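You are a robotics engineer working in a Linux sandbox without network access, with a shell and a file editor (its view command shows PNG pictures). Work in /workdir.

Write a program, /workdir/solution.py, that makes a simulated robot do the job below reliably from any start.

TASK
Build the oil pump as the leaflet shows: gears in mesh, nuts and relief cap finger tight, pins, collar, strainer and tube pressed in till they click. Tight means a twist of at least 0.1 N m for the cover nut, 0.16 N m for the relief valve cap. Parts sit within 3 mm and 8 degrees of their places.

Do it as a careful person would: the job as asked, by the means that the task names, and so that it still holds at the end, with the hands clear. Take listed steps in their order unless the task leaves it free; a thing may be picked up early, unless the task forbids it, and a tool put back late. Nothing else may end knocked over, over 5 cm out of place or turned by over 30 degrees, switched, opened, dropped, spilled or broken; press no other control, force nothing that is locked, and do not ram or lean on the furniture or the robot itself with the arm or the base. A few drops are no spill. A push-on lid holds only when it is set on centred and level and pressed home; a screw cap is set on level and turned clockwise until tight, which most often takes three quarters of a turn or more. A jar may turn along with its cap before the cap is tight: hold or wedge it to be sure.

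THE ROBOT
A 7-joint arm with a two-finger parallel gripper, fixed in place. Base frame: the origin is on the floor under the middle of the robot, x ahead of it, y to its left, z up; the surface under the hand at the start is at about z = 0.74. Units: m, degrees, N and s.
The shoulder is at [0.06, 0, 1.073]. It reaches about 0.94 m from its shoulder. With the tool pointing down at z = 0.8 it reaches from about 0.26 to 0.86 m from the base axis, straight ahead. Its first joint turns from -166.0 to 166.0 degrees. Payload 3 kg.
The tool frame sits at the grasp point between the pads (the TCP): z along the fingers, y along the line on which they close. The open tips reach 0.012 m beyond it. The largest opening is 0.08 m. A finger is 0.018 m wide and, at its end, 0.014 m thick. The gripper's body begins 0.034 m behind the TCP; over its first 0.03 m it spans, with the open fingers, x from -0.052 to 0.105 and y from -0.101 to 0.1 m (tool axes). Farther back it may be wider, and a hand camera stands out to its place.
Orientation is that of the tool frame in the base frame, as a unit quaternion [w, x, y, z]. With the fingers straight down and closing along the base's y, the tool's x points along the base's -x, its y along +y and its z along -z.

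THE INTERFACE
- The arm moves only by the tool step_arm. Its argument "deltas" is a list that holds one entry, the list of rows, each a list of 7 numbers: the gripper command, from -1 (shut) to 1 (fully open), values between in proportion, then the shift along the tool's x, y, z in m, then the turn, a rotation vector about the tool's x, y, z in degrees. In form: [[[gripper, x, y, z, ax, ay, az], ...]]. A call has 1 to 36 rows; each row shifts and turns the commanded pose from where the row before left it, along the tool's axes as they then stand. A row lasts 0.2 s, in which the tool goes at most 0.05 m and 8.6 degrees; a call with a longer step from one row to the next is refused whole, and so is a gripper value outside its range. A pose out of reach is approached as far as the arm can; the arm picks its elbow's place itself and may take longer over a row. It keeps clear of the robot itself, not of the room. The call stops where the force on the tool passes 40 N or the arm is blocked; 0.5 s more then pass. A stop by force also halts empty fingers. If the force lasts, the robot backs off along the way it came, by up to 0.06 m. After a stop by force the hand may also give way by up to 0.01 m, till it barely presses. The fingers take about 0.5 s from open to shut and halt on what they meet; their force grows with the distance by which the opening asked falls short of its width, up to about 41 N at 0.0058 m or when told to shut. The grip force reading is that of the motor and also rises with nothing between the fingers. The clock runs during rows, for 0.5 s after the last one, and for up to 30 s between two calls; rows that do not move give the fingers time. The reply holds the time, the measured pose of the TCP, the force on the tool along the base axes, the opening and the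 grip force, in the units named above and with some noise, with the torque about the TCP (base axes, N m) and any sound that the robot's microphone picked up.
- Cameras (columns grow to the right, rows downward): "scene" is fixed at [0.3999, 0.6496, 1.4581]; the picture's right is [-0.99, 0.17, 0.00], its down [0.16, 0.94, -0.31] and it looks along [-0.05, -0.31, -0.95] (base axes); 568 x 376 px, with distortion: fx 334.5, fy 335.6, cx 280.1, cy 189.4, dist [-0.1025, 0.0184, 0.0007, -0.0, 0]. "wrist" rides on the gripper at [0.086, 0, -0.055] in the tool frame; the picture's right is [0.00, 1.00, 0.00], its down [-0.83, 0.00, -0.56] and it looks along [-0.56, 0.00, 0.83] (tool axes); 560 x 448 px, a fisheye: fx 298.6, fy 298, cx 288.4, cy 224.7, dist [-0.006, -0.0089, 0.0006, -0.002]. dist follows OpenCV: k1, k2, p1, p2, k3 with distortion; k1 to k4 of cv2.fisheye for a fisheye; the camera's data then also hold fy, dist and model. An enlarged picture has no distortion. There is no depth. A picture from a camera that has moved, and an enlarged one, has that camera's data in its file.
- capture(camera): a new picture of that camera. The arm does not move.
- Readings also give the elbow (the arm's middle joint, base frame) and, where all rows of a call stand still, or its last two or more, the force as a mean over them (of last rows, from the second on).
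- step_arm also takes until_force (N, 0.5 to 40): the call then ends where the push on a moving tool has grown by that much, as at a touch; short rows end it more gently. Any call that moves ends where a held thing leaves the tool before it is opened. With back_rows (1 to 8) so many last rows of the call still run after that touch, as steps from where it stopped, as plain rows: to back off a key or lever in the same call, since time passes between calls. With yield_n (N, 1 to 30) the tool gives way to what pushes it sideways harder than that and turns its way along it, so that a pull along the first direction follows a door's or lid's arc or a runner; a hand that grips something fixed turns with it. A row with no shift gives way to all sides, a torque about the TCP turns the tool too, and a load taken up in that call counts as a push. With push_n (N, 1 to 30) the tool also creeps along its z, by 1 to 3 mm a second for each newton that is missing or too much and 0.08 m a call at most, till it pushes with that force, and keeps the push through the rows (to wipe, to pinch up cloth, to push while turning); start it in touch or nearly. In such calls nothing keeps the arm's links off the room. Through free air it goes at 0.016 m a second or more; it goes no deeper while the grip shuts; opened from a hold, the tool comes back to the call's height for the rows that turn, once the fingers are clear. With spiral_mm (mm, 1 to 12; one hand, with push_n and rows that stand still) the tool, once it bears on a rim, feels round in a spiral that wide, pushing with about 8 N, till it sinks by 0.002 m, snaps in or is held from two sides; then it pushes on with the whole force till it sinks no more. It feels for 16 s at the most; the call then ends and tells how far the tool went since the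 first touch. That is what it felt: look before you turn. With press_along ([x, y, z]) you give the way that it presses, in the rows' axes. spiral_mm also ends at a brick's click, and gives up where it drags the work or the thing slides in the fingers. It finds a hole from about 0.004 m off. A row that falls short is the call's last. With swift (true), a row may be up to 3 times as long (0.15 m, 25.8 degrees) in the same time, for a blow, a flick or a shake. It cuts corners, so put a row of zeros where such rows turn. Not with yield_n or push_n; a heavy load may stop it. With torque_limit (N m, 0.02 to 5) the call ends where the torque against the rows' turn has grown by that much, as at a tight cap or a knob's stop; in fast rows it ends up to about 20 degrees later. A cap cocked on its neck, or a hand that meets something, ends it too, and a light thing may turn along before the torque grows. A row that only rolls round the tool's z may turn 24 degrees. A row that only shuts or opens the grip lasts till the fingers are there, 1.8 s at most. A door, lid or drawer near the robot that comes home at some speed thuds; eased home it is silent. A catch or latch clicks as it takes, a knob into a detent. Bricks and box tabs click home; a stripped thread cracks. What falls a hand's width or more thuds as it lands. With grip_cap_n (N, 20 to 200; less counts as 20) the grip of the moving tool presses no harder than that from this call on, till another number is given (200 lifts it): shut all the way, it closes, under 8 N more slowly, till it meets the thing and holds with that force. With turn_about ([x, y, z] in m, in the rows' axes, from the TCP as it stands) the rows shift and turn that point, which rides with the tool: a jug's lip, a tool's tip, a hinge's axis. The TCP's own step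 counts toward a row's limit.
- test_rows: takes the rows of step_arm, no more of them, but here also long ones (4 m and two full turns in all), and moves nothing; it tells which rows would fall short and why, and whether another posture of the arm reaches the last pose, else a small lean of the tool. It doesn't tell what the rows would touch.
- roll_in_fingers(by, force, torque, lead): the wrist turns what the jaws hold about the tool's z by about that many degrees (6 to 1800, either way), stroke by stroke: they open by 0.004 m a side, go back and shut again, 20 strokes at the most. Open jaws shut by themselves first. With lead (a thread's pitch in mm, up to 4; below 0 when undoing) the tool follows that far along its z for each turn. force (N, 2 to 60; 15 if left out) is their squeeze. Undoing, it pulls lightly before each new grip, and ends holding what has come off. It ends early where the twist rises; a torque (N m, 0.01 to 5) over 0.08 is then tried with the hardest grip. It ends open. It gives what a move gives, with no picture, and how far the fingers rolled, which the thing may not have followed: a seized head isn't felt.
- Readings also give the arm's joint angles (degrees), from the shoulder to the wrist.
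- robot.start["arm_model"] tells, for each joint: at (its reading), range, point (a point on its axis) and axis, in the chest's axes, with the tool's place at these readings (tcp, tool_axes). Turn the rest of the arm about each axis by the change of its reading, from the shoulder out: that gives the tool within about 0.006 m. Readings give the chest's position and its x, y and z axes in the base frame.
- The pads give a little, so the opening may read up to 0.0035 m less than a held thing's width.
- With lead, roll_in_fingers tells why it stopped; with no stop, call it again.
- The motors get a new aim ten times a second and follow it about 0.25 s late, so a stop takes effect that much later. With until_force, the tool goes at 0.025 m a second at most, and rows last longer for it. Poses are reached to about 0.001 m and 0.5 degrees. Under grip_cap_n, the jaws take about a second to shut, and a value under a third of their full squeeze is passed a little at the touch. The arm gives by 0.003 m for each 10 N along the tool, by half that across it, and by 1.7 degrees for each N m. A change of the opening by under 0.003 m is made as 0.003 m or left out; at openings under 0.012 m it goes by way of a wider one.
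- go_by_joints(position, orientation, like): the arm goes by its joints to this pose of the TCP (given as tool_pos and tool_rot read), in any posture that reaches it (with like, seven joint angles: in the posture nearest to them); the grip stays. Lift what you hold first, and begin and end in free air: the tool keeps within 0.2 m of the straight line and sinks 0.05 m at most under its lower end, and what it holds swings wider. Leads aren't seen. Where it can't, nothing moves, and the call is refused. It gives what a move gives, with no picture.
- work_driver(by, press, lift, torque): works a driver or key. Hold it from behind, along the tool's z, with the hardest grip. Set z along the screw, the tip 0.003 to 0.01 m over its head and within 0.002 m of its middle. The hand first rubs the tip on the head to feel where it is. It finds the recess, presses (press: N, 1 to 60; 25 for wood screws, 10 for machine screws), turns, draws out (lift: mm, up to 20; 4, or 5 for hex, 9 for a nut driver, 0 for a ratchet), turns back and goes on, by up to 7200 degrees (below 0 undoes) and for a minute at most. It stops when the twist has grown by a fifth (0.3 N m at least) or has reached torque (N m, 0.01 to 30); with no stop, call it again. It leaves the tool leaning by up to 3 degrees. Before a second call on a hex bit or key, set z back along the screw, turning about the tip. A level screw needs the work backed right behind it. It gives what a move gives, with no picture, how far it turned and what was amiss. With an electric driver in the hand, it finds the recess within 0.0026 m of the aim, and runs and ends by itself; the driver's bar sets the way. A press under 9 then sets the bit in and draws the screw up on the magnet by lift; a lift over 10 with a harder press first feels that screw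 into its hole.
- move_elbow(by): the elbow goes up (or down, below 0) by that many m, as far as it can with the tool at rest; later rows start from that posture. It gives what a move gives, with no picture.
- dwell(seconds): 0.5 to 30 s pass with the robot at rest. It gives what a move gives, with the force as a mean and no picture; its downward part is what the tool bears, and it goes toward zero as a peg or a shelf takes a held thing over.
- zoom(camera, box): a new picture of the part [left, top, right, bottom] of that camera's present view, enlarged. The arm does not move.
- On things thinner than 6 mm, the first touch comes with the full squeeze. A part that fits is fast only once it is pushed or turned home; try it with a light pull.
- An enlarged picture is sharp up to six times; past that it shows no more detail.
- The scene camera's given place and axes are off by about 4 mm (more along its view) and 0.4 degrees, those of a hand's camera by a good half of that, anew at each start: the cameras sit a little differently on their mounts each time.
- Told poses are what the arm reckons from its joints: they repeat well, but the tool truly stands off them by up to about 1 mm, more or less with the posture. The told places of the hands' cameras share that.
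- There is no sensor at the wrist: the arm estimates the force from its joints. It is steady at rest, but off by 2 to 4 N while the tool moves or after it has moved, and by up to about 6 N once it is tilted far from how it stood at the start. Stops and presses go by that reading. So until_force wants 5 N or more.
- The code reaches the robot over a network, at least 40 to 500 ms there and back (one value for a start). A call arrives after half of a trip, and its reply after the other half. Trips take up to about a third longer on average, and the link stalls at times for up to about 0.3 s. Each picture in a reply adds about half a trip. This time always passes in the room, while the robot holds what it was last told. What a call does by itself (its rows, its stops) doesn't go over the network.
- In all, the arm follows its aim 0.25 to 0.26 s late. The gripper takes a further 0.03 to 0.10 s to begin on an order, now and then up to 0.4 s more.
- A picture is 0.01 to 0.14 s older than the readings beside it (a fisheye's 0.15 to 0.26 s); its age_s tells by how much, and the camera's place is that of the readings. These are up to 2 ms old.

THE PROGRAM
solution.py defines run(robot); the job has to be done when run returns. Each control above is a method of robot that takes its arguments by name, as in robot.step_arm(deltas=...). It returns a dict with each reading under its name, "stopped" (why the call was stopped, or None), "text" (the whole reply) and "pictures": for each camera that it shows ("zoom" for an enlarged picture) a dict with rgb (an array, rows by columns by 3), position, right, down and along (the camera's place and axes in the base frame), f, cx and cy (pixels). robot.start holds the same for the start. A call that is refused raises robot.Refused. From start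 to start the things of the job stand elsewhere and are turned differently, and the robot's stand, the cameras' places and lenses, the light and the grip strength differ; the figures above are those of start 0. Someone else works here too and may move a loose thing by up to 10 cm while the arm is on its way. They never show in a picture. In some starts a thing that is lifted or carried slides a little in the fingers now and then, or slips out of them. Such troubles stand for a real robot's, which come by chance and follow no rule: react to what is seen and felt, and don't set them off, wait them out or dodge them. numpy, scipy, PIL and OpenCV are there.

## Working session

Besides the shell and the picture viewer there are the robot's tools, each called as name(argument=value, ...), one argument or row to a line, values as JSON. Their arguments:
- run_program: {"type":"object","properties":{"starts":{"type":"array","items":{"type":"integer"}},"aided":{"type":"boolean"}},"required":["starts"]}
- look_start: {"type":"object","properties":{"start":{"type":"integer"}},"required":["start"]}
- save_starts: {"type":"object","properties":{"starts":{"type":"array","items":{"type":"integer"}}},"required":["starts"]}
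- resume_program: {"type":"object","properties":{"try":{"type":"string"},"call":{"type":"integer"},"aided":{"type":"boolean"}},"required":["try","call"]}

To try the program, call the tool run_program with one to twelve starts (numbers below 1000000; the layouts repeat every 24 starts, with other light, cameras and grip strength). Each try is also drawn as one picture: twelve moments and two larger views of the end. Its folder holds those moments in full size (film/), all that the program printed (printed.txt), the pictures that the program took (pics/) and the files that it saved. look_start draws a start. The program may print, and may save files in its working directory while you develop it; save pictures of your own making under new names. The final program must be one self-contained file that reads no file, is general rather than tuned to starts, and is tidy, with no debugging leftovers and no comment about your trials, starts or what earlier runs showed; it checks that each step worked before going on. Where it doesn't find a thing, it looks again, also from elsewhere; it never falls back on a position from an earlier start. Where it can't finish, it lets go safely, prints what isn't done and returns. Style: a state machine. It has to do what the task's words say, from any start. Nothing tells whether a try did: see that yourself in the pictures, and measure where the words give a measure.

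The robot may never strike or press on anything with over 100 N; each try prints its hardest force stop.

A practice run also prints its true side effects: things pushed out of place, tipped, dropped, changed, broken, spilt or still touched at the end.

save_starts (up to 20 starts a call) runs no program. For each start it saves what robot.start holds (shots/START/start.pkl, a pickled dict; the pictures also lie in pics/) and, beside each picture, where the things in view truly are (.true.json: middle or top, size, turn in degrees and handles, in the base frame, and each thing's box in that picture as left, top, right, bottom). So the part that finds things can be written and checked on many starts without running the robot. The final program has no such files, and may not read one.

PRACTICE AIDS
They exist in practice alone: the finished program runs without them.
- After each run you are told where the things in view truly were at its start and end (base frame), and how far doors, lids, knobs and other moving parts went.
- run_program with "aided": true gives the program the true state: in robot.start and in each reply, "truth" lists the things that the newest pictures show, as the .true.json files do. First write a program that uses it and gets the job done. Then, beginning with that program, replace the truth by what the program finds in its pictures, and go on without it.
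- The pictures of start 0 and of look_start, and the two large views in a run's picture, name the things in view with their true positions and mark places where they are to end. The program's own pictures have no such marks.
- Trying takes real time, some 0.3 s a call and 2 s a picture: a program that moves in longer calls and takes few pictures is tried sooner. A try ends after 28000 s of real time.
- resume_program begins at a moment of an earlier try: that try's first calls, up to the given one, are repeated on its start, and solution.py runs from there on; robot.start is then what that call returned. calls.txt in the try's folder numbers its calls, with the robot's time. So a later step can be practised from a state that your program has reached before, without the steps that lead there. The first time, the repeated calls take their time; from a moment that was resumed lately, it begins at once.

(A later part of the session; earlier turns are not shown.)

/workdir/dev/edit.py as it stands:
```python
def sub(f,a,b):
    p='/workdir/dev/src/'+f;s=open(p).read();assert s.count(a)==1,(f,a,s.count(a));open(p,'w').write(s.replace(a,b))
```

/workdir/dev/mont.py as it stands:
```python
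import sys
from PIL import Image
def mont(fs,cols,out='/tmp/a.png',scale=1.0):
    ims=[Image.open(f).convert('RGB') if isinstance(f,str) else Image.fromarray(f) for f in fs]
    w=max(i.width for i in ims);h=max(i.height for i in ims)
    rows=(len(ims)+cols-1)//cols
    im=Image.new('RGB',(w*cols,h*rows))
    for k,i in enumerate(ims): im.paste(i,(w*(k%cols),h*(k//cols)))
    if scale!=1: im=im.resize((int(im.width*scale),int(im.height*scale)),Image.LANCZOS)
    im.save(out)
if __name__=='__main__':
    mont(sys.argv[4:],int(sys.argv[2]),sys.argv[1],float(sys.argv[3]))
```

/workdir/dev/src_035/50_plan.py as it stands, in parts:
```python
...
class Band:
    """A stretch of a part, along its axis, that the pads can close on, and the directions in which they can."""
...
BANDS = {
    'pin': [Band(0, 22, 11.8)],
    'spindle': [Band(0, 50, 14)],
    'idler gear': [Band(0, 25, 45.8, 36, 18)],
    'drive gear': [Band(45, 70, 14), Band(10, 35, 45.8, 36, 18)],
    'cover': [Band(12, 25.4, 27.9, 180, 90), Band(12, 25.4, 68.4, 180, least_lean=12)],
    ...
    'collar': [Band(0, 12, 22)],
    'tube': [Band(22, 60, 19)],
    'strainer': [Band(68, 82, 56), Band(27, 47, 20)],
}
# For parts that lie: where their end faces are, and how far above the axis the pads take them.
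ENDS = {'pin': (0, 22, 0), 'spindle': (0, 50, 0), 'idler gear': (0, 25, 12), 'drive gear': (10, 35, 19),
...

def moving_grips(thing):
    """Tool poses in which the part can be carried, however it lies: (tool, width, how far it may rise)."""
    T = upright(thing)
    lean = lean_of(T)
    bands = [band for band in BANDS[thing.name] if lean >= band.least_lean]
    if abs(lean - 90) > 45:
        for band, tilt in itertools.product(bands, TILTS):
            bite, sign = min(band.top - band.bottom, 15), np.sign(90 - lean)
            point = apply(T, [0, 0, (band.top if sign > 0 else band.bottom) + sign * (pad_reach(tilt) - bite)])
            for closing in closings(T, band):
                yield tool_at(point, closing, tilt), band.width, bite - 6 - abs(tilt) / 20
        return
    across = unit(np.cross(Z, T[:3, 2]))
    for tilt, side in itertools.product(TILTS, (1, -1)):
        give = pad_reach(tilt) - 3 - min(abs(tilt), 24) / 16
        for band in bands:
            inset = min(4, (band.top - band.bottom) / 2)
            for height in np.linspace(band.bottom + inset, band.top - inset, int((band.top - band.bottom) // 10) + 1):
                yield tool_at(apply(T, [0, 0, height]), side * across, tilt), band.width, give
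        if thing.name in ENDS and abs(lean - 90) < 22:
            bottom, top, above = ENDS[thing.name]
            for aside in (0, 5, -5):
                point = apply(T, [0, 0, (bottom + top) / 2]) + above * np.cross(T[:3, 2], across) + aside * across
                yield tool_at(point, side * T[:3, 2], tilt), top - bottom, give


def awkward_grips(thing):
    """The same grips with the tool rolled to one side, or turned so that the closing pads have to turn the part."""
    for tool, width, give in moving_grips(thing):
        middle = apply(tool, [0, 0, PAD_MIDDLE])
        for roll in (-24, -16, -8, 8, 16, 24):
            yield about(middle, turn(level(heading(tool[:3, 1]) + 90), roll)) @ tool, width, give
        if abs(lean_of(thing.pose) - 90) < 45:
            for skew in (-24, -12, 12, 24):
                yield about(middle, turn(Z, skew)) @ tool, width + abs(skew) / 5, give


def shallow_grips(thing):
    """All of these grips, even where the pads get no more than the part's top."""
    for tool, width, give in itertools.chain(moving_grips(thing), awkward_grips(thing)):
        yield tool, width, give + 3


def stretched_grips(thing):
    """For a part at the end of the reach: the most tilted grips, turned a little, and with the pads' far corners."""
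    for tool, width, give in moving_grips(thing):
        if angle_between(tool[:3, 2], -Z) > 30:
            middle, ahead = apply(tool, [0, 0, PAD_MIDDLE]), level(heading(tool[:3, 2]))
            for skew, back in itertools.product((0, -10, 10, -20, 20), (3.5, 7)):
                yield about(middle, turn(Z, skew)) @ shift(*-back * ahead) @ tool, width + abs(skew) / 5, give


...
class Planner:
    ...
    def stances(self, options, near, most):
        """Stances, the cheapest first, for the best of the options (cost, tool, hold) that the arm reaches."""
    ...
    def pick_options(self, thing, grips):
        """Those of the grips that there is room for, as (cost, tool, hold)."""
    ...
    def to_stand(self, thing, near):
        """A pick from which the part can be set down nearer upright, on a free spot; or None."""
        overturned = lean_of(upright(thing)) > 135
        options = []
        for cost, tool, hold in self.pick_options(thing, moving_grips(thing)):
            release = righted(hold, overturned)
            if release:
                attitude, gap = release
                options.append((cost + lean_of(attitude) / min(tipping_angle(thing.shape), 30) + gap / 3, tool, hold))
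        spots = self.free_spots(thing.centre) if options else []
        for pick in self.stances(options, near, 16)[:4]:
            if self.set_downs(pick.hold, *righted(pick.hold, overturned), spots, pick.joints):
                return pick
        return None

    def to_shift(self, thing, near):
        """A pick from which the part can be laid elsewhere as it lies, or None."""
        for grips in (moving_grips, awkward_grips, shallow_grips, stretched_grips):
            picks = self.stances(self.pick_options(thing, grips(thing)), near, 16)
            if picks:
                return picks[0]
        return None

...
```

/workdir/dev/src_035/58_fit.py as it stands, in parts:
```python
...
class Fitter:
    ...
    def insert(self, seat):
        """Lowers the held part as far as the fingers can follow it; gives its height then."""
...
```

```bash
cd /workdir; cat dev/t_nest.py; cat dev/t_touch.py; cat dev/off.py; cat dev/joblog.py; cat dev/harness.py; ls data | head -80; ls tries 2>/dev/null | tail; ls
```

```text
"""long parts nestled against the pump (rejection sampling): which grips are there?  usage: t_nest.py N parts"""
exec(open('/workdir/dev/t_touch.py').read().split('if __name__')[0])
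body=SHAPES['body']
def nest(name,rng,tilt):
    sh=SHAPES[name];pts=sh.hull[::2];ring=np.array([3*level(a) for a in range(0,360,45)])
    while True:
        T=on_floor(name,turn(Z,rng.uniform(0,360))@turn(X,tilt));T=shift(*(rng.uniform(-130,130,2)-apply(T,sh.centre)[:2]))@T
        w=apply(T,pts)
        if body.contains(w).any() or body.contains(apply(T,sh.centre)*[1,1,0]+[0,0,2]).any(): continue
        if sum(body.contains(w+r).any() for r in ring)>=4: return T
for name in sys.argv[2:]:
    rng=np.random.default_rng(2);res=Counter();t0=time.time()
    for k in range(int(sys.argv[1])):
        T=nest(name,rng,{'strainer':76,'tube':93,'drive gear':108}.get(name,90));t=Thing(name,B@T);out=[]
        for things in (pump_before(name),[p.body]):
            p.space.fill(things);s=pl.to_shift(t,p.arm.joints)
            out.append('none' if not s else f'w{s.hold.width:.0f} h{apply(inverse(s.hold.pose),[0,0,PAD_MIDDLE])[2]//10*10:.0f}')
            if s: break
        res[' > '.join(out)]+=1
        if out[-1]=='none': print('   none',name,apply(T,t.shape.centre)[:2].round(),round(heading(T[:3,2])))
    print(name,dict(res),f'{time.time()-t0:.0f}s',flush=True)
"""parts that lie against the pump: is there a plan to pick them?  usage: t_touch.py N [parts]"""
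exec(open('/workdir/dev/off.py').read())
job=ck('/workdir/runs/030_start120/ck_0968_s9.pkl');p=job.place;pl=p.planner;B=p.body.pose
def pump_before(name):
    k=[s.name for s in SEATS].index(name)
    return [p.body]+[Thing(s.name,B@shift(*s.at,s.home)) for s in SEATS[:k]]
def touching(name,rng):
    tilt=rng.choice([t for t in KINDS[name].tilts if not(name=='drive gear' and t in(31,90)) and not(name=='strainer' and t in(0,60))])
    T=on_floor(name,turn(Z,rng.uniform(0,360))@turn(X,tilt));sh=SHAPES[name];c=apply(T,sh.centre);a=rng.uniform(0,360)
    T=shift(*(p.body.centre+170*level(a)-c)[:2],p.ground.table)@T
    p.space.fill([p.body]);pts=sh.hull[::2]
    free=lambda T:(lambda w:(p.space.top(w,TIGHT)<=np.maximum(w[:,2],p.ground.table)+.1).all())(apply(T,pts))
    for d in (a+180,a+180+rng.choice([-60,60,0]))*2:
        for _ in range(200):
            U=shift(*level(d))@T
            if not free(U) or np.linalg.norm((apply(U,sh.centre)-p.body.centre)[:2])>np.linalg.norm((apply(T,sh.centre)-p.body.centre)[:2]): break
            T=U
    return Thing(name,shift(*1.2*level(a+180))@T),tilt
if __name__=='__main__':
  bad=[]
  for name in sys.argv[2:] or PARTS:
    rng=np.random.default_rng(1);res=Counter();t0=time.time()
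    for k in range(int(sys.argv[1])):
        t,tilt=touching(name,rng);p.space.fill(pump_before(name))
        s=pl.to_shift(t,p.arm.joints);res[int(tilt),'all']+=1
        if not s: res[int(tilt),'none']+=1;bad.append((name,inverse(B)@t.pose))
    print(f'{name:10}',' '.join(f"tilt {a}: {res[a,'none']}/{n}" for (a,b),n in sorted(res.items()) if b=='all'),f'{time.time()-t0:.0f}s',flush=True)
  pickle.dump(bad,open('/tmp/bad.pkl','wb'))
"""offline: everything of the solution + loaders"""
import os;os.environ['OPENBLAS_NUM_THREADS']='1'
import sys,glob,json,pickle,time
import numpy as np
np.set_printoptions(precision=2,suppress=True,linewidth=170)
sys.path.insert(0,'/workdir/dev')
from mont import mont
for _f in sorted(glob.glob('/workdir/dev/src/*.py')): exec(compile(open(_f).read(),_f,'exec'))
_view_init=View.__init__
def _keep_rgb(self,picture,*a,**k): _view_init(self,picture,*a,**k);self.rgb=picture['rgb']
if not hasattr(View,'keeps'): View.__init__=_keep_rgb;View.keeps=True
def load_views(d,camera=None):
    L=json.load(open(d+'/log.json'));cam=camera or Camera(np.array(L[0]['mount']));V=[]
    for e in L:
        p={k:(np.array(v) if isinstance(v,list) else v) for k,v in e['pic'].items()}
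        p['rgb']=cv2.imread(d+'/'+e['file'])[:,:,::-1].copy()
        v=View(p,cam,e['opening']);v.e=e;v.name=e['name'];V.append(v)
    return cam,V
def start_of(n): return pickle.load(open(f'/workdir/shots/{n}/start.pkl','rb'))
def truth_of(n):
    out=[]
    srcs=[json.load(open(f)) for f in glob.glob(f'/workdir/shots/{n}/pics/*.true.json')]
    srcs+=[e['truth'] for e in json.load(open(f'/workdir/data/{n}/log.json')) if e.get('truth')]
    for s in srcs:
        for t in (s['things'] if isinstance(s,dict) else s):
            if 'centre' in t and not any(o['name']==t['name'] and np.linalg.norm(np.subtract(o['centre'],t['centre']))<.01 for o in out): out.append(t)
    return out
def draw(shape,T,view,occ=(),im=None,k=1.0,col=(255,0,0)):
    if im is None: im=cv2.resize(view.rgb,None,fx=k,fy=k,interpolation=cv2.INTER_CUBIC)
    e=find_edges(shape,T,view,0.6,occ,most=4000)
    if e is None: return im
    for u,o in zip(view.project(apply(T,e.points)),e.outline):
        u=(u+.5)*k-.5
        cv2.circle(im,(int(round(u[0]*8)),int(round(u[1]*8))),5,col if o else (255,255,0),-1,cv2.LINE_AA,3)
    return im
def sheet(path,ims,cols):
    h=max(i.shape[0] for i in ims);w=max(i.shape[1] for i in ims);rows=-(-len(ims)//cols)
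    out=np.zeros((rows*h,cols*w,3),np.uint8)
    for k,i in enumerate(ims): out[k//cols*h:k//cols*h+i.shape[0],k%cols*w:k%cols*w+i.shape[1]]=i
    cv2.imwrite(path,out[:,:,::-1])
NAME={'dowel pin':'pin','idler spindle':'spindle','idler gear':'idler gear','drive gear':'drive gear','pump cover':'cover','cover nut':'nut','relief plunger':'plunger','relief spring':'spring','relief valve cap':'cap','drive sprocket':'sprocket','retaining collar':'collar','outlet tube':'tube','pickup strainer':'strainer'}
ALL=['pin']*2+['nut']*4+[n for n in PARTS if n not in('pin','nut')]
def scene(n):
    cam,V=load_views(f'/workdir/data/{n}');cam.mount[:3,3]=(85.8,0,-55)
    cam.correction,table,known=pickle.load(open('/workdir/data/large.pkl','rb'))[n]
    g=Ground(table,V[:2]);known=[Thing(*k) for k in known];g.lay(known[1:]);known[0]=climb(known[0],[Evidence(v,[],g) for v in V if v.name in('over','tile')])
    return cam,V,g,known
def crop(thing,view,size=150,others=()):
    c=view.project(thing.centre);r=max(thing.shape.radius*1.35,18)*view.scale(thing.centre);k=size/(2*r)
    im=cv2.warpAffine(view.rgb,np.array([[k,0,-k*(c[0]-r)],[0,k,-k*(c[1]-r)]]),(size,size),flags=cv2.INTER_CUBIC)
    im=np.clip(im*(150/np.percentile(im,90)),0,255).astype(np.uint8)
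    for t in (thing,*others):
        e=find_edges(t.shape,t.pose,view,0.6,most=160)
        if e:
            for u in view.project(apply(t.pose,e.points)): cv2.circle(im,tuple(np.round((u-c+r)*k*8).astype(int).tolist()),4,(255,0,0),-1,cv2.LINE_AA,3)
    cv2.putText(im,f'{thing.name[:6]} {thing.quality:.2f}',(2,10),0,.38,(255,255,0));return im
def ck(path):
    """offline: a checkpoint of the harness"""
    if 'restore' not in globals(): exec(compile(open('/workdir/dev/harness.py').read(),'harness','exec'),globals())
    class R: start=None;Refused=Exception
    return resume(path,R)[0]
def run_views(d,camera=None):
    out={}
    for l in open(d+'/views.jsonl'):
        e=json.loads(l);T=np.array(e['told']);cam=camera or Camera(np.array(e['mount']),np.array(e['corr']),np.array(e['mat']))
        out[e['n']]=(lambda e=e,T=T,cam=cam:View(dict(right=T[:3,0],down=T[:3,1],along=T[:3,2],position=T[:3,3]/1000,f=e['f'],cx=e['c'][0],cy=e['c'][1],rgb=cv2.imread(f"{d}/v{e['n']:04d}.jpg")[:,:,::-1].copy()),cam,e['opening']))
    return out

# ---- logging of the job
def _wrap_state(name):
    f=getattr(Job,name)
    def g(self):
        spy=self.arm.robot;t0=time.process_time()
        if name=='choose' and not self.efforts: checkpoint(self,spy,f's{len(self.place.fitted)}')
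        try: r=f(self)
        except Trouble as e: log(f'[{spy.n} t{spy.t:.0f}] {name} TROUBLE',e);raise
        except Exception: log(f'[{spy.n} t{spy.t:.0f}] {name} CRASH',traceback.format_exc());raise
        extra=f'{show(self.part)} {self.purpose.name} joints {self.pick.joints.round()}' if r is State.APPROACH else ''
        log(f'[{spy.n} t{spy.t:.0f}] step {len(self.place.fitted)} {name} -> {r.name} cpu {time.process_time()-t0:.1f}',extra)
        if name in('survey','search'):
            for t in self.place.loose: log('     ',show(t))
            log('      missing',self.place.missing(self.needed))
        return r
    setattr(Job,name,g)
for _s in State:
    if _s is not State.END: _wrap_state(_s.name.lower())
_measure=Fitter.measure
def measure(self,seat,view):
    r=_measure(self,seat,view);T=self.place.body.pose@r.pose
    log(' measure',seat.name,f'q {r.quality:.2f}',r.pose[:3,3],'home',seat.home,f'yaw {heading(r.pose[:3,0]):.1f}',true_of(self.arm.robot,seat.name,apply(T,r.shape.centre)));overlay('in',view,[Thing(seat.name,T)],self.place.hiders(view));return r
Fitter.measure=measure
_insert=Fitter.insert
def insert(self,seat):
    r=_insert(self,seat);log(' inserted',seat.name,f'to {r:.1f}','at',(inverse(self.place.body.pose)@self.arm.tool@self.place.hold.pose)[:2,3]-seat.at);return r
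Fitter.insert=insert
_fb=Workplace.follow_body
def follow_body(self):
    B=self.body.pose;r=_fb(self);v=self.last_view;h=self.hiders(v,but='body')
    log(' body',r,self.body.pose[:3,3]-B[:3,3],f'{rotation_vector(self.body.pose@inverse(B))[2]:.2f} support {edge_support(self.body.shape,self.body.pose,[v],lambda _:h):.2f}');return r
Workplace.follow_body=follow_body
_fs=Fitter.find_square
def find_square(self):
    _fs(self);p=self.fitted('drive gear');log(' square',heading(p.pose[:3,0]));overlay('square',self.place.last_view,[Thing('square',self.place.body.pose@p.pose)])
Fitter.find_square=find_square
def run(robot):
    t0=time.time()
    if 'CK' in globals():
        job,spy=resume(CK,robot);state=State.CHOOSE
    else:
        job=Job(Spy(robot));state=State.SURVEY
    while state is not State.END and len(job.place.fitted)<globals().get('STOP',99):
        state=job.advance(state)
    log('END fitted',len(job.place.fitted),'real',round(time.time()-t0),'cpu',round(time.process_time()))

# ================= dev harness (not part of the final program)
import pickle,time,os,sys,traceback,base64,zlib,json
from PIL import Image
np.set_printoptions(precision=2,suppress=True,linewidth=200)
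LOG=None
def log(*a):
    global LOG
    LOG=LOG or open('log.txt','a')
    print(*a,file=LOG,flush=True)
class Spy:
    """counts and logs the calls"""
    def __init__(s,robot,n=0): s.r=robot;s.n=n;s.start=robot.start;s.Refused=robot.Refused;s.truth={};s.t=0;s.last=None
    def __getattr__(s,name):
        f=getattr(s.r,name)
        def g(**k):
            try: r=f(**k)
            except s.r.Refused as e: log('   REFUSED',name,str(e)[:300],k if name!='step_arm' else '','from',s.last);raise
            s.n+=1;s.t=r.get('time_s',s.t);s.last=(r['tool_pos'],r['tool_rot'],r['joint angles']) if 'tool_pos' in r else s.last
            if r.get('truth'): s.truth=r['truth']
            opts={a:b for a,b in k.items() if a not in('deltas','position','orientation','like','box','camera','seconds')}
            known=('time_s','tool_pos','tool_rot','ft_force','ft_torque','opening','grip_force','joint angles','elbow','chest position','chest axes','mean force','text','pictures','stopped','truth')
            more={a:b for a,b in r.items() if a not in known and not a.startswith(("joints allow","stopped in","stops so far"))}
            if name!='zoom' and (VERBOSE or set(opts)-{'until_force'} or r.get('stopped') or more):
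                log(f'   [{s.n} t{s.t:.1f}] {name}',len(k['deltas'][0]) if 'deltas' in k else '',opts,'p',np.round(1000*np.array(r['tool_pos']),1),'F',np.round(r.get('mean force',r['ft_force']),1),'M',np.round(r['ft_torque'],2),f"w {1000*r['opening']:.1f} g {r['grip_force']:.0f}",(r.get('stopped') or '')[:90],more or '')
            if TEXT and opts: log('      TEXT',r['text'].replace('\n',' | '))
            return r
        return g
VERBOSE=False;TEXT=False
class Pk(pickle.Pickler):
    def persistent_id(s,o):
        if isinstance(o,Spy): return 'robot'
        if isinstance(o,type) and o.__name__ in globals() and globals()[o.__name__] is o and o.__module__==__name__: return 'cls:'+o.__name__
        if isinstance(o,(Space,Planner,View)): return 'none'
        if isinstance(o,Seat): return 'seat:%d'%[id(x) for x in SEATS].index(id(o))
class Un(pickle.Unpickler):
    def persistent_load(s,p):
        return s.spy if p=='robot' else None if p=='none' else SEATS[int(p[5:])] if p.startswith('seat:') else globals()[p[4:]]
def checkpoint(obj,spy,tag):
    with open(f'ck_{spy.n:04d}_{tag}.pkl','wb') as f: Pk(f).dump(obj)
def restore(path,robot):
    u=Un(open(path,'rb'));u.spy=Spy(robot,int(os.path.basename(path)[3:7]));return u.load(),u.spy
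_view_init2=View.__init__
def _keep_rgb(self,picture,*a,**k): _view_init2(self,picture,*a,**k);self.rgb=picture['rgb']
if not hasattr(View,'keeps'): View.__init__=_keep_rgb;View.keeps=True
_picture=Arm.picture
def picture(self,point,size):
    v=_picture(self,point,size);n=self.robot.n;v.n=n;v.truth=self.robot.truth
    cv2.imwrite(f'v{n:04d}.jpg',v.rgb[:,:,::-1],[cv2.IMWRITE_JPEG_QUALITY,97,cv2.IMWRITE_JPEG_SAMPLING_FACTOR,cv2.IMWRITE_JPEG_SAMPLING_FACTOR_444])
    with open('views.jsonl','a') as f: f.write(json.dumps(dict(n=n,told=v.told.tolist(),f=v.f,c=v.centre.tolist(),opening=v.opening,mount=self.camera.mount.tolist(),corr=self.camera.correction.tolist(),mat=self.camera.mat.tolist(),truth=v.truth))+'\n')
    return v
Arm.picture=picture
def show(t): return f'{t.name} q{t.quality:.2f} at {t.centre.round(1)} lean {lean_of(t.pose):.1f}'
def resume(path,robot):
    w,spy=restore(path,robot);p=getattr(w,'place',w);p.map_bench(p.ground);return w,spy
def true_of(spy,name,near=None):
    N={'dowel pin':'pin','idler spindle':'spindle','idler gear':'idler gear','drive gear':'drive gear','pump cover':'cover','cover nut':'nut','relief plunger':'plunger','relief spring':'spring','relief valve cap':'cap','drive sprocket':'sprocket','retaining collar':'collar','outlet tube':'tube','pickup strainer':'strainer','oil pump body':'body'}
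    tr=spy.truth['things'] if isinstance(spy.truth,dict) and spy.truth else spy.truth
    c=[t for t in tr if N.get(t['name'])==name]
    if not c: return 'truth: none'
    t=min(c,key=lambda t:np.linalg.norm(1000*np.array(t['centre'])-near)) if near is not None else c[0]
    return f"truth {1000*np.array(t['centre'])} yaw {t['yaw']} tilt {t['tilt']} "+str({k:v for k,v in t.items() if k not in('name','centre','size','yaw','tilt','box')})
def overlay(tag,view,things,hiders=()):
    im=view.rgb.copy()
    for t in things:
        e=find_edges(t.shape,t.pose,view,0.6,hiders,most=500)
        if e:
            for u in view.project(apply(t.pose,e.points)): cv2.circle(im,tuple(np.round(u*8).astype(int).tolist()),5,(255,0,0),-1,cv2.LINE_AA,3)
    cv2.putText(im,tag,(4,16),0,.6,(255,255,0));cv2.imwrite(f'o{view.n:04d}_{tag}.jpg',im[:,:,::-1])
_snap=Workplace.snap
def snap(self,point,size):
    self.last_view=_snap(self,point,size);return self.last_view
Workplace.snap=snap
_inspect=Hand.inspect
def inspect(self,*a,**k):
    h=self.place.hold;before=h.pose.copy();r=_inspect(self,*a,**k);v=self.place.last_view;c=SHAPES[h.name].centre
    log(' inspect',h.name,'support',r,'moved',apply(h.pose,c)-apply(before,c),'turned',rotation_vector(h.pose@inverse(before)),'centre in tool',apply(h.pose,c),'world',apply(v.tool@h.pose,c),f'lean {lean_of(v.tool@h.pose):.1f}',true_of(self.arm.robot,h.name,apply(v.tool@h.pose,c)))
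    overlay('hand',v,[Thing(h.name,v.tool@h.pose)],[(t.shape,t.pose) for t in hand_things(v.tool,v.opening)]);return r
Hand.inspect=inspect
_sight=Hand.sight
def sight(self,thing,*a,**k):
    r=_sight(self,thing,*a,**k);log(' sight',show(thing),'->',r and show(r),true_of(self.arm.robot,thing.name,thing.centre));overlay('sight',self.place.last_view,[r or thing]);return r
Hand.sight=sight
0
1
10
11
2
3
4
5
6
7
8
9
calib.pkl
large.pkl
parts0.pkl
parts1.pkl
parts10.pkl
parts11.pkl
parts2.pkl
parts3.pkl
parts4.pkl
parts5.pkl
parts6.pkl
parts7.pkl
parts8.pkl
parts9.pkl
world0.pkl
world1.pkl
world10.pkl
world11.pkl
world2.pkl
world3.pkl
world4.pkl
world5.pkl
world6.pkl
world7.pkl
world8.pkl
world9.pkl
data
dev
pics
runs
shots
solution.py
start0
```

```bash
cd /workdir; cat dev/src/57_hand.py; cat dev/src/45_space.py
```

```text
# ---------------------------------------------------------------- handling parts

class Hand:
    """Takes parts, measures how it holds them, and sets them down."""

    def __init__(self, place):
        self.place, self.arm = place, place.arm

    def sight(self, thing, stance):
        """The part as a close view from above the stance shows it; None if it is not there."""
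        place = self.place
        place.hover(stance, 85 + thing.shape.radius / 2)
        view = place.snap(thing.centre, 2.4 * thing.shape.radius + 60)
        evidence = Evidence(view, place.things(but=thing), place.ground)
        seen = refine(thing, [evidence], place.ground)
        support = edge_support(seen.shape, seen.pose, [view], lambda _: evidence.hiders())
        return seen if max(seen.quality, support - 0.05) > 0.55 else None

    def grasp(self, thing, stance):
        """Takes the part and lifts it a little; tells whether the fingers got it."""
        place, arm, hold = self.place, self.arm, stance.hold
        arm.asked = hold.clear
        over = raised(stance.tool, max(apply(thing.pose, thing.shape.hull)[:, 2].max() - stance.tool[2, 3], 0) + 22)
        arm.move(raised(stance.tool, max(arm.aim[2, 3] - stance.tool[2, 3], 50)))
        if not (arm.move(over, 20) and arm.move(stance.tool, 4, until_force=8)):
            arm.move(raised(arm.aim, 40))
            return False
        arm.set_opening(0)
        if not hold.width - 6 < arm.opening < hold.width + 3:
            self.let_go(hold.clear)
            return False
        place.loose.remove(thing)
        place.hold = Hold(hold.name, inverse(arm.tool) @ stance.tool @ hold.pose, hold.width, hold.clear)
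        place.hold.pose[1, 3] = hold.pose[1, 3]
        arm.move(raised(arm.aim, 30), 15)
        return True

    def put_back(self, stance):
        """Lowers the part just taken till it bears on something, and lets go of it."""
        self.arm.move(stance.tool, 2, until_force=5)
        self.let_go(stance.hold.clear)

    def let_go(self, opening):
        """Opens the fingers and draws them back."""
        arm = self.arm
        arm.set_opening(opening)
        self.place.hold = None
        arm.move(arm.aim @ shift(z=-45), 12)

    @property
    def lost_hold(self):
        return self.place.hold is not None and self.arm.opening < self.place.hold.width - 7

    def check_hold(self):
        if self.lost_hold:
            raise Trouble(f'the {self.place.hold.name} slipped out of the fingers')

    def inspect(self):
        """Measures how the part sits in the fingers; gives how well the picture bears that out, 0 to 1."""
        hold, shape = self.place.hold, SHAPES[self.place.hold.name]
        view = self.place.snap(apply(self.arm.tool @ hold.pose, shape.centre), 2.2 * shape.radius + 25)
        self.check_hold()
        hiders = [(thing.shape, thing.pose) for thing in hand_things(view.tool, view.opening)]
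        before, axes, pivot = view.tool @ hold.pose, view.tool[:3, :3], apply(view.tool, [0, 0, PAD_MIDDLE])
        ragged, found = KINDS[hold.name].ragged, []
        freedom = (0.1, 1, 2, 0.1, 0.1, 1) if ragged else (2, 1, 2, 2, 8, 3)
        for play, swivel, handicap in ((2, 6, 0), (8, 24, 0.08)):
            ranges = (0, 0, play, 0, 0, 0) if ragged else (play, 0, play, 0, swivel, 0)
            poses = nearby(before, pivot, ranges, (0.7, 1, 0.7, 1, 2, 1), axes)
            T = poses[search(shape, poses, [view], 0.3, lambda _: hiders).argmax()]
            T = fit(shape, T, [view], (1.2, 0.8, 0.5, 0.4), freedom, axes, lambda _: hiders)
            found.append((edge_support(shape, T, [view], lambda _: hiders) - handicap, T))
        support, T = max(found, key=lambda pair: pair[0])
        if hold.name == 'sprocket':
            T = right_way_round(Thing(hold.name, T), [view], lambda _: hiders).pose

        # One picture tells distance poorly, so a small change along the line of sight is mostly left out.
        was, now = apply(before, shape.centre), apply(T, shape.centre)
        ray = unit(now - view.eye)
        doubt = 1 / (1 + (np.linalg.norm(now - was) / 1.6) ** 4)
        hold.pose = inverse(view.tool) @ shift(*-doubt * np.dot(now - was, ray) * ray) @ T
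        return support

    def put_away(self, around, stand=False, overturned=False):
        """Sets the held part on a free spot near a point: as upright as may be, or else as it is held."""
        place, planner, hold = self.place, self.place.planner, self.place.hold

        def best_stance(spots):
            release = stand and righted(hold, overturned)
            stances = planner.set_downs(hold, *release, spots, self.arm.joints) if release else []
            return stances[0] if stances else planner.lay_down(hold, self.arm.tool @ hold.pose, spots, self.arm.joints)

        place.space.fill(place.things())
        spots = planner.free_spots(np.r_[around[:2], place.ground.table])
        stance = best_stance(spots)
        if stance:
            place.hover(stance, 25)
            before = hold.pose
            self.inspect()
            if np.abs(apply(before, SHAPES[hold.name].hull) - apply(hold.pose, SHAPES[hold.name].hull)).max() > 1:
                chosen = (stance.tool @ before)[:3, 3]
                stance = best_stance(sorted(spots, key=lambda spot: np.linalg.norm(spot - chosen)))
        if not stance:
            raise Trouble(f'there is no room to set the {hold.name} down')
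        self.set_down(stance)

    def set_down(self, stance):
        """Lowers the held part onto the bench and leaves it there."""
        place, arm, hold = self.place, self.arm, self.place.hold
        place.hover(stance, 15)
        self.check_hold()
        beyond = np.clip(-place.space.rise(stance.tool, hold.width, hold.width + 12), 0, 1.3)
        if arm.move(raised(stance.tool, 4), 8, until_force=8):
            arm.move(raised(stance.tool, -beyond), 1, until_force=5)
        thing = Thing(hold.name, arm.tool @ hold.pose)
        self.let_go(hold.width + 12)
        place.loose.append(place.ground.settle(thing) if lean_of(upright(thing)) < 45 else place.ground.lower(thing))


# ---------------------------------------------------------------- free space

def box_points(x0, x1, y0, y1, z0, z1, spacing):
    """Points on the faces of a box."""
    ticks = [np.linspace(a, b, int(np.ceil((b - a) / spacing)) + 1) for a, b in ((x0, x1), (y0, y1), (z0, z1))]
    grid = np.stack(np.meshgrid(*ticks), -1).reshape(-1, 3)
    return grid[np.any((grid == grid.min(0)) | (grid == grid.max(0)), axis=1)]


def tube_points(radius, z0, z1, spacing):
    ring = radius * circle_points(np.arange(0, 360, np.degrees(spacing / radius)))
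    return np.vstack([np.c_[ring, np.full(len(ring), z)] for z in np.arange(z0, z1 + 1, spacing)])


PAD_MIDDLE = 2.8  # along the tool's z
FINGER = np.vstack([box_points(-9, 9, 0, 14.5, -6.2, 12, 3), box_points(-10, 10, 9, 22, -14, -6, 3.4),
                    box_points(-11, 11, 11, 28, -36, -14, 4.4)])
HAND = np.vstack([box_points(-23, 23, -101, 101, -60, -35, 9), box_points(-32, 32, -101, 101, -104, -60, 11),
                  box_points(-53, -26, -16, 16, -90, -48, 9), box_points(32, 88, -15, 15, -85, -60, 10),
                  apply(shift(86, 0, -55) @ turn(Y, -34), box_points(-12, 12, -15, 15, -24, 1, 9)),
                  tube_points(46, -160, -100, 12), tube_points(58, -260, -164, 16)])
BALL = unit(np.array([d for d in itertools.product((-1, 0, 1), (-1, 0, 1), (-1, 0)) if any(d)], float))
TIGHT, WIDE, LOOSE = 2, 8, 25  # sideways gaps to keep: for fingers, for the hand, and on the way


def finger_points(opening):
    one = FINGER + [0, opening / 2, 0]
    return np.vstack([one, one * [1, -1, 1]])


class Space:
    """Height maps of the bench with all that is on it, widened by each gap.

    unknown is the height that has to be allowed for things not yet found.
    """

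    def __init__(self, ground, kinematics, unknown=0):
        self.ground, self.kinematics = ground, kinematics
        self.corner = ground.outline.min(0) - 200
        self.bare = np.full(np.ceil(np.ptp(ground.outline, axis=0) + 400).astype(int)[::-1], 150, np.uint8)
        middle = ground.outline.mean(0)
        known = ground.outline + 70 * unit(ground.outline - middle)
        front = np.argsort(np.linalg.norm(known, axis=1))[:2]
        across = unit(known[front].mean(0) - middle)
        known = cv2.convexHull(np.vstack([known, known[front] + 900 * across]).astype(np.float32))
        cv2.fillConvexPoly(self.bare, np.round(known - self.corner).astype(np.int32), unknown)
        self.patches, self.things, self.maps = {}, None, {}

    def fill(self, things):
        """Draws the maps with these things in them."""
        if things == self.things:
            return
        self.things = list(things)
        self.maps = {gap: self.bare.copy() for gap in (TIGHT, WIDE, LOOSE)}
        for thing in things:
            key = (thing.name, thing.pose.round(1).tobytes())
            if key not in self.patches:
                low, heights = height_patch(thing, [*self.corner, self.ground.table], LOOSE + 4)
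                self.patches[key] = {gap: (low, grown(heights, gap)) for gap in self.maps}
            for gap, chart in self.maps.items():
                stamp(chart, *self.patches[key][gap])

    def top(self, points, gap):
        cells = np.clip((points[..., :2] - self.corner + 0.5).astype(int), 0, np.array(self.bare.shape[::-1]) - 1)
        return self.ground.table + self.maps[gap][cells[..., 1], cells[..., 0]]

    def depth(self, points, gap):
        """How far the points would have to rise to be clear; below 0 if they are."""
        return float(np.max(self.top(points, gap) - points[:, 2]))

    def rise(self, tool, *openings):
        """How far the hand would have to rise from that pose to work there with these openings."""
        fingers = apply(tool, np.vstack([finger_points(opening) for opening in openings]))
        return max(self.depth(fingers, TIGHT) + 1, self.depth(apply(tool, HAND), WIDE) + 3)

    def link_depth(self, joints):
        _, points, axes = self.kinematics.forward(joints)
        elbow, wrist = points[3], points[4]
        centres = [elbow + s * (wrist - elbow) for s in (0, 0.25, 0.5, 0.75, 1)]
        centres += [centre + side * axes[5] for centre in centres[3:] for side in (-65, 65)]
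        return self.depth((np.array(centres)[:, None] + 58 * BALL).reshape(-1, 3), LOOSE) + 8

    def travel_rise(self, tool, opening, load):
        """How far the hand, with the load's points (tool frame), would have to rise to be free to travel."""
        points = np.vstack([finger_points(opening)[::7], HAND[::3], load])
        return self.depth(apply(tool, points), LOOSE) + 25
```

```bash
cd /workdir; cat > /tmp/e.py <<'E'
import sys;sys.path.insert(0,'/workdir/dev')
from edit import sub
sub('50_plan.py',"""    'tube': [Band(22, 60, 19)],
    'strainer': [Band(68, 82, 56), Band(27, 47, 20)],""","""    'tube': [Band(22, 60, 19), Band(0, 10, 16, least_lean=45)],
    'strainer': [Band(68, 82, 56), Band(27, 47, 20), Band(0, 10, 20, least_lean=45), Band(15, 19, 28, least_lean=45)],""")
E
(time python dev/t_nest.py 40 strainer tube) 2>&1 | tail -30; python /tmp/e.py; (time python dev/t_nest.py 40 strainer tube) 2>&1 | tail -30
```

```text
   none strainer [-36. -85.] 155
   none strainer [32. 94.] -20
   none strainer [-25. 103.] 12
strainer {'w20 h40': 9, 'w56 h70': 11, 'w20 h30': 9, 'w25 h30': 1, 'none > none': 3, 'w22 h30': 4, 'w61 h70': 3} 14s
   none tube [-27. -75.] 101
   none tube [-72.  49.] 13
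tube {'w62 h20': 2, 'w19 h30': 6, 'w60 h20': 14, 'w19 h50': 1, 'w19 h40': 5, 'w65 h20': 9, 'w21 h20': 1, 'none > none': 2} 16s

real	0m30.802s
user	0m30.723s
sys	0m0.068s
   none strainer [-36. -85.] 155
   none strainer [32. 94.] -20
strainer {'w20 h40': 9, 'w56 h70': 11, 'w20 h0': 3, 'w20 h30': 5, 'w33 h10': 2, 'none > none': 2, 'w28 h10': 4, 'w61 h70': 3, 'w24 h-10': 1} 16s
tube {'w62 h20': 2, 'w19 h30': 4, 'w60 h20': 13, 'w19 h50': 1, 'w16 h0': 11, 'w19 h40': 5, 'w65 h20': 3, 'w18 h0': 1} 10s

real	0m26.674s
user	0m26.617s
sys	0m0.052s
```

```bash
cd /workdir; ls runs/035_start20 runs/035_start20/film | head -60; cat runs/035_start20/printed.txt; cat shots/20/pics/*.true.json 2>/dev/null | head -c 600; ls shots
```

```text
runs/035_start20:
calls.txt
film
film.png
pics
printed.txt
solution.py

runs/035_start20/film:
00_0s.png
01_53s.png
02_135s.png
03_191s.png
04_309s.png
05_474s.png
06_818s.png
07_1211s.png
08_1557s.png
09_1827s.png
10_2297s.png
11_2813s.png
ALIGN: the arm did not get there (stopped in row 1: the arm was blocked (arm near the robot's body); the commanded pose is now the measured one)
Not done: strainer
0
1
10
11
2
3
4
5
6
7
8
9
```

```bash
cd /workdir; cp dev/src_035/50_plan.py dev/src/50_plan.py; cat > /tmp/e.py <<'E'
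import sys;sys.path.insert(0,'/workdir/dev')
from edit import sub
sub('50_plan.py',"""# For parts that lie: where their end""","""SPIGOTS = {'tube': [Band(0, 10, 16, least_lean=45)],
           'strainer': [Band(0, 10, 20, least_lean=45), Band(15, 19, 28, least_lean=45)]}
# For parts that lie: where their end""")
sub('50_plan.py',"def moving_grips(thing):","def moving_grips(thing, bands=BANDS):")
sub('50_plan.py',"for band in BANDS[thing.name] if lean >= band.least_lean]","for band in bands.get(thing.name, []) if lean >= band.least_lean]")
sub('50_plan.py','''def awkward_grips(thing):
    """The same grips with the tool rolled to one side, or turned so that the closing pads have to turn the part."""
    for tool, width, give in moving_grips(thing):''','''def awkward_grips(thing, bands=BANDS):
    """The same grips with the tool rolled to one side, or turned so that the closing pads have to turn the part."""
    for tool, width, give in moving_grips(thing, bands):''')
sub('50_plan.py','''def shallow_grips(thing):''','''def spigot_grips(thing):
    """For a long part that lies in a corner with nothing but its spigot free."""
    return itertools.chain(moving_grips(thing, SPIGOTS), awkward_grips(thing, SPIGOTS))


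def shallow_grips(thing):''')
sub('50_plan.py',"(moving_grips, awkward_grips, shallow_grips, stretched_grips)","(moving_grips, awkward_grips, spigot_grips, shallow_grips, stretched_grips)")
E
python /tmp/e.py; python dev/t_nest.py 40 strainer tube; cat dev/build.sh; cat runs/035_start20/calls.txt | grep -n -i -B6 -A3 blocked | cut -c1-260 | head -40
```

```text
   none strainer [-36. -85.] 155
   none strainer [32. 94.] -20
   none strainer [-25. 103.] 12
strainer {'w20 h40': 9, 'w56 h70': 11, 'w20 h30': 9, 'w33 h10': 1, 'none > none': 3, 'w22 h30': 4, 'w61 h70': 3} 15s
   none tube [-27. -75.] 101
tube {'w62 h20': 2, 'w19 h30': 6, 'w60 h20': 14, 'w19 h50': 1, 'w19 h40': 5, 'w65 h20': 9, 'w16 h0': 2, 'none > none': 1} 15s
#!/bin/bash
# usage: dev/build.sh [extra files...]  -> solution.py
cd /workdir
cat dev/src/*.py "$@" > solution.py
python3 -c "import ast;ast.parse(open('solution.py').read())" && wc -l solution.py
```

look_start(
  start=44,
)

```text
time_s: 0.0
tool_pos: [-0.1855, 0.3664, 1.0408]
tool_rot: [-0.001, -0.001, 1.0, 0.0]
ft_force: [0.0, 0.0, 0.0]
ft_torque: [0.0, 0.0, 0.0]
opening: 0.08
grip_force: 0.0
joint angles: [54.7, -38.1, 63.3, 138.8, 37.3, 65.9, 94.8]
elbow: [-0.0959, -0.0931, 1.3441]
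chest position: [0.0001, 0.0, 1.0731]
chest axes: [[1.0, 0.0, 0.0], [0.0, 1.0, 0.0], [0.0, 0.0, 1.0]]
pictures: runs/036_start44/pics/000_scene.png, runs/036_start44/pics/000_wrist.png
```

View /workdir/runs/036_start44/pics/000_scene.png

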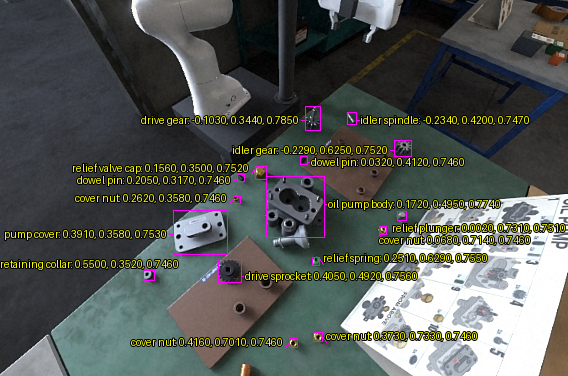

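```bash
cd /workdir; cp dev/src_035/50_plan.py dev/src/50_plan.py; cat > /tmp/e.py <<'E'
import sys;sys.path.insert(0,'/workdir/dev')
from edit import sub
sub('50_plan.py',"""# For parts that lie: where their end""","""# Further bands, for long parts that lie in a corner with nothing but their spigots free.
SPIGOTS = {'tube': [Band(0, 10, 16, least_lean=45)],
           'strainer': [Band(0, 10, 20, least_lean=45), Band(15, 19, 28, least_lean=45)]}
# For parts that lie: where their end""")
sub('50_plan.py',"def moving_grips(thing):","def moving_grips(thing, bands):")
sub('50_plan.py',"for band in BANDS[thing.name] if lean >= band.least_lean]","for band in bands if lean >= band.least_lean]")
sub('50_plan.py','''def awkward_grips(thing):
    """The same grips with the tool rolled to one side, or turned so that the closing pads have to turn the part."""
    for tool, width, give in moving_grips(thing):''','''def awkward_grips(thing, bands):
    """The same grips with the tool rolled to one side, or turned so that the closing pads have to turn the part."""
    for tool, width, give in moving_grips(thing, bands):''')
sub('50_plan.py','def shallow_grips(thing):','def shallow_grips(thing, bands):')
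sub('50_plan.py','itertools.chain(moving_grips(thing), awkward_grips(thing))','itertools.chain(moving_grips(thing, bands), awkward_grips(thing, bands))')
sub('50_plan.py','''def stretched_grips(thing):
    """For a part at the end of the reach: the most tilted grips, turned a little, and with the pads' far corners."""
    for tool, width, give in moving_grips(thing):''','''def stretched_grips(thing, bands):
    """For a part at the end of the reach: the most tilted grips, turned a little, and with the pads' far corners."""
    for tool, width, give in moving_grips(thing, bands):''')
sub('50_plan.py','self.pick_options(thing, moving_grips(thing)):','self.pick_options(thing, moving_grips(thing, BANDS[thing.name])):')
sub('50_plan.py','''        for grips in (moving_grips, awkward_grips, shallow_grips, stretched_grips):
            picks = self.stances(self.pick_options(thing, grips(thing)), near, 16)
''','''        choices = [table[thing.name] for table in (BANDS, SPIGOTS) if thing.name in table]
        for grips, bands in itertools.product((moving_grips, awkward_grips, shallow_grips, stretched_grips), choices):
            picks = self.stances(self.pick_options(thing, grips(thing, bands)), near, 16)
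''')
E
python /tmp/e.py; grep -n "_grips(" dev/src/*.py | grep -v "^dev/src/50"; awk 'length>120' dev/src/*.py; python dev/t_nest.py 40 strainer tube; head -5 runs/035_start20/calls.txt | cut -c1-300
```

```text
   none strainer [-36. -85.] 155
   none strainer [32. 94.] -20
strainer {'w20 h40': 9, 'w56 h70': 11, 'w20 h30': 9, 'w33 h10': 1, 'none > none': 2, 'w28 h10': 3, 'w20 h0': 1, 'w61 h70': 3, 'w24 h-10': 1} 15s
tube {'w62 h20': 2, 'w19 h30': 6, 'w60 h20': 14, 'w19 h50': 1, 'w19 h40': 5, 'w16 h0': 8, 'w65 h20': 3, 'w18 h0': 1} 10s
1 1.2 s step_arm
2 3.5 s go_by_joints
3 4.8 s dwell
4 5.0 s zoom
5 7.8 s go_by_joints
```

```bash
cd /workdir; echo "STOP=2" > /tmp/stop.py; dev/build.sh dev/harness.py dev/joblog.py /tmp/stop.py
```

```text
2730 solution.py
```

run_program(
  starts=[44,68],
  aided=true,
)

```text
start 44: the program ran to its end; ended at 954 s after 1836 calls; force stops 0; side effects: none; picture: runs/037_start44/film.png
truly, at the start (base frame, m): oil pump body middle [0.172, 0.495, 0.774], turned -81.0 degrees; idler gear middle [-0.229, 0.625, 0.752], turned -161.0 degrees; drive gear middle [-0.103, 0.344, 0.785], turned 62.0 degrees; pump cover middle [0.391, 0.358, 0.753], turned -29.0 degrees; relief plunger middle [0.002, 0.731, 0.751], turned 11.0 degrees; relief spring middle [0.251, 0.629, 0.755], turned 75.0 degrees; drive sprocket middle [0.405, 0.492, 0.756], turned -136.0 degrees; idler spindle middle [-0.234, 0.42, 0.747], turned -30.0 degrees; dowel pin middle [0.032, 0.412, 0.746], turned -82.0 degrees; dowel pin middle [0.205, 0.317, 0.746], turned -1.0 degrees; cover nut middle [0.068, 0.714, 0.746], turned -45.0 degrees; cover nut middle [0.373, 0.733, 0.746], turned -103.0 degrees; cover nut middle [0.416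, 0.701, 0.746], turned 109.0 degrees; cover nut middle [0.262, 0.358, 0.746], turned -2.0 degrees; relief valve cap middle [0.156, 0.35, 0.752], turned -148.0 degrees; retaining collar middle [0.55, 0.352, 0.746], turned -31.0 degrees
truly, at the end (base frame, m): oil pump body middle [0.172, 0.495, 0.774], turned -81.0 degrees; idler gear middle [-0.229, 0.625, 0.752], turned -161.0 degrees; drive gear middle [-0.103, 0.344, 0.785], turned 62.0 degrees; pump cover middle [0.391, 0.358, 0.753], turned -29.0 degrees; relief plunger middle [0.002, 0.731, 0.751], turned 11.0 degrees; relief spring middle [0.251, 0.629, 0.755], turned 75.0 degrees; drive sprocket middle [0.405, 0.492, 0.756], turned -136.0 degrees; idler spindle middle [-0.234, 0.42, 0.747], turned -30.0 degrees; dowel pin middle [0.032, 0.412, 0.746], turned -82.0 degrees; dowel pin middle [0.205, 0.317, 0.746], turned -1.0 degrees; cover nut middle [0.068, 0.714, 0.746], turned -45.0 degrees; cover nut middle [0.373, 0.733, 0.746], turned -103.0 degrees; cover nut middle [0.416, 0.701, 0.746], turned 109.0 degrees; cover nut middle [0.262, 0.358, 0.746], turned -2.0 degrees; relief valve cap middle [0.156, 0.35, 0.752], turned -148.0 degrees; retaining collar middle [0.55, 0.352, 0.746], turned -31.0 degrees
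Not done: pin, pin, spindle, idler gear, drive gear, cover, nut, nut, nut, nut, plunger, spring, cap, sprocket, collar, tube, strainer

start 68: the program ran to its end; ended at 391 s after 213 calls; force stops 0; side effects: none; picture: runs/037_start68/film.png
truly, at the start (base frame, m): oil pump body middle [0.172, 0.495, 0.774], turned -81.0 degrees; idler gear middle [-0.229, 0.625, 0.752], turned -161.0 degrees; drive gear middle [-0.103, 0.344, 0.785], turned 62.0 degrees; pump cover middle [0.391, 0.358, 0.753], turned -29.0 degrees; relief plunger middle [0.002, 0.731, 0.751], turned 11.0 degrees; relief spring middle [0.251, 0.629, 0.755], turned 75.0 degrees; drive sprocket middle [0.405, 0.492, 0.756], turned -136.0 degrees; idler spindle middle [-0.234, 0.42, 0.747], turned -30.0 degrees; dowel pin middle [0.032, 0.412, 0.746], turned -82.0 degrees; dowel pin middle [0.205, 0.317, 0.746], turned -1.0 degrees; cover nut middle [0.068, 0.714, 0.746], turned -45.0 degrees; cover nut middle [0.373, 0.733, 0.746], turned -103.0 degrees; cover nut middle [0.416, 0.701, 0.746], turned 109.0 degrees; cover nut middle [0.262, 0.358, 0.746], turned -2.0 degrees; relief valve cap middle [0.156, 0.35, 0.752], turned -148.0 degrees; retaining collar middle [0.55, 0.352, 0.746], turned -31.0 degrees
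truly, at the end (base frame, m): oil pump body middle [0.172, 0.495, 0.774], turned -81.0 degrees; idler gear middle [-0.229, 0.625, 0.752], turned -161.0 degrees; drive gear middle [-0.103, 0.344, 0.785], turned 62.0 degrees; pump cover middle [0.391, 0.358, 0.753], turned -29.0 degrees; relief plunger middle [0.002, 0.731, 0.751], turned 11.0 degrees; relief spring middle [0.251, 0.629, 0.755], turned 75.0 degrees; drive sprocket middle [0.405, 0.492, 0.756], turned -136.0 degrees; idler spindle middle [-0.234, 0.42, 0.747], turned -30.0 degrees; dowel pin middle [0.18, 0.44, 0.785], turned -173.0 degrees; dowel pin middle [0.163, 0.549, 0.785], turned 110.0 degrees; cover nut middle [0.068, 0.714, 0.746], turned -45.0 degrees; cover nut middle [0.373, 0.733, 0.746], turned -103.0 degrees; cover nut middle [0.416, 0.701, 0.746], turned 109.0 degrees; cover nut middle [0.262, 0.358, 0.746], turned -2.0 degrees; relief valve cap middle [0.156, 0.35, 0.752], turned -148.0 degrees; retaining collar middle [0.55, 0.352, 0.746], turned -31.0 degrees
```

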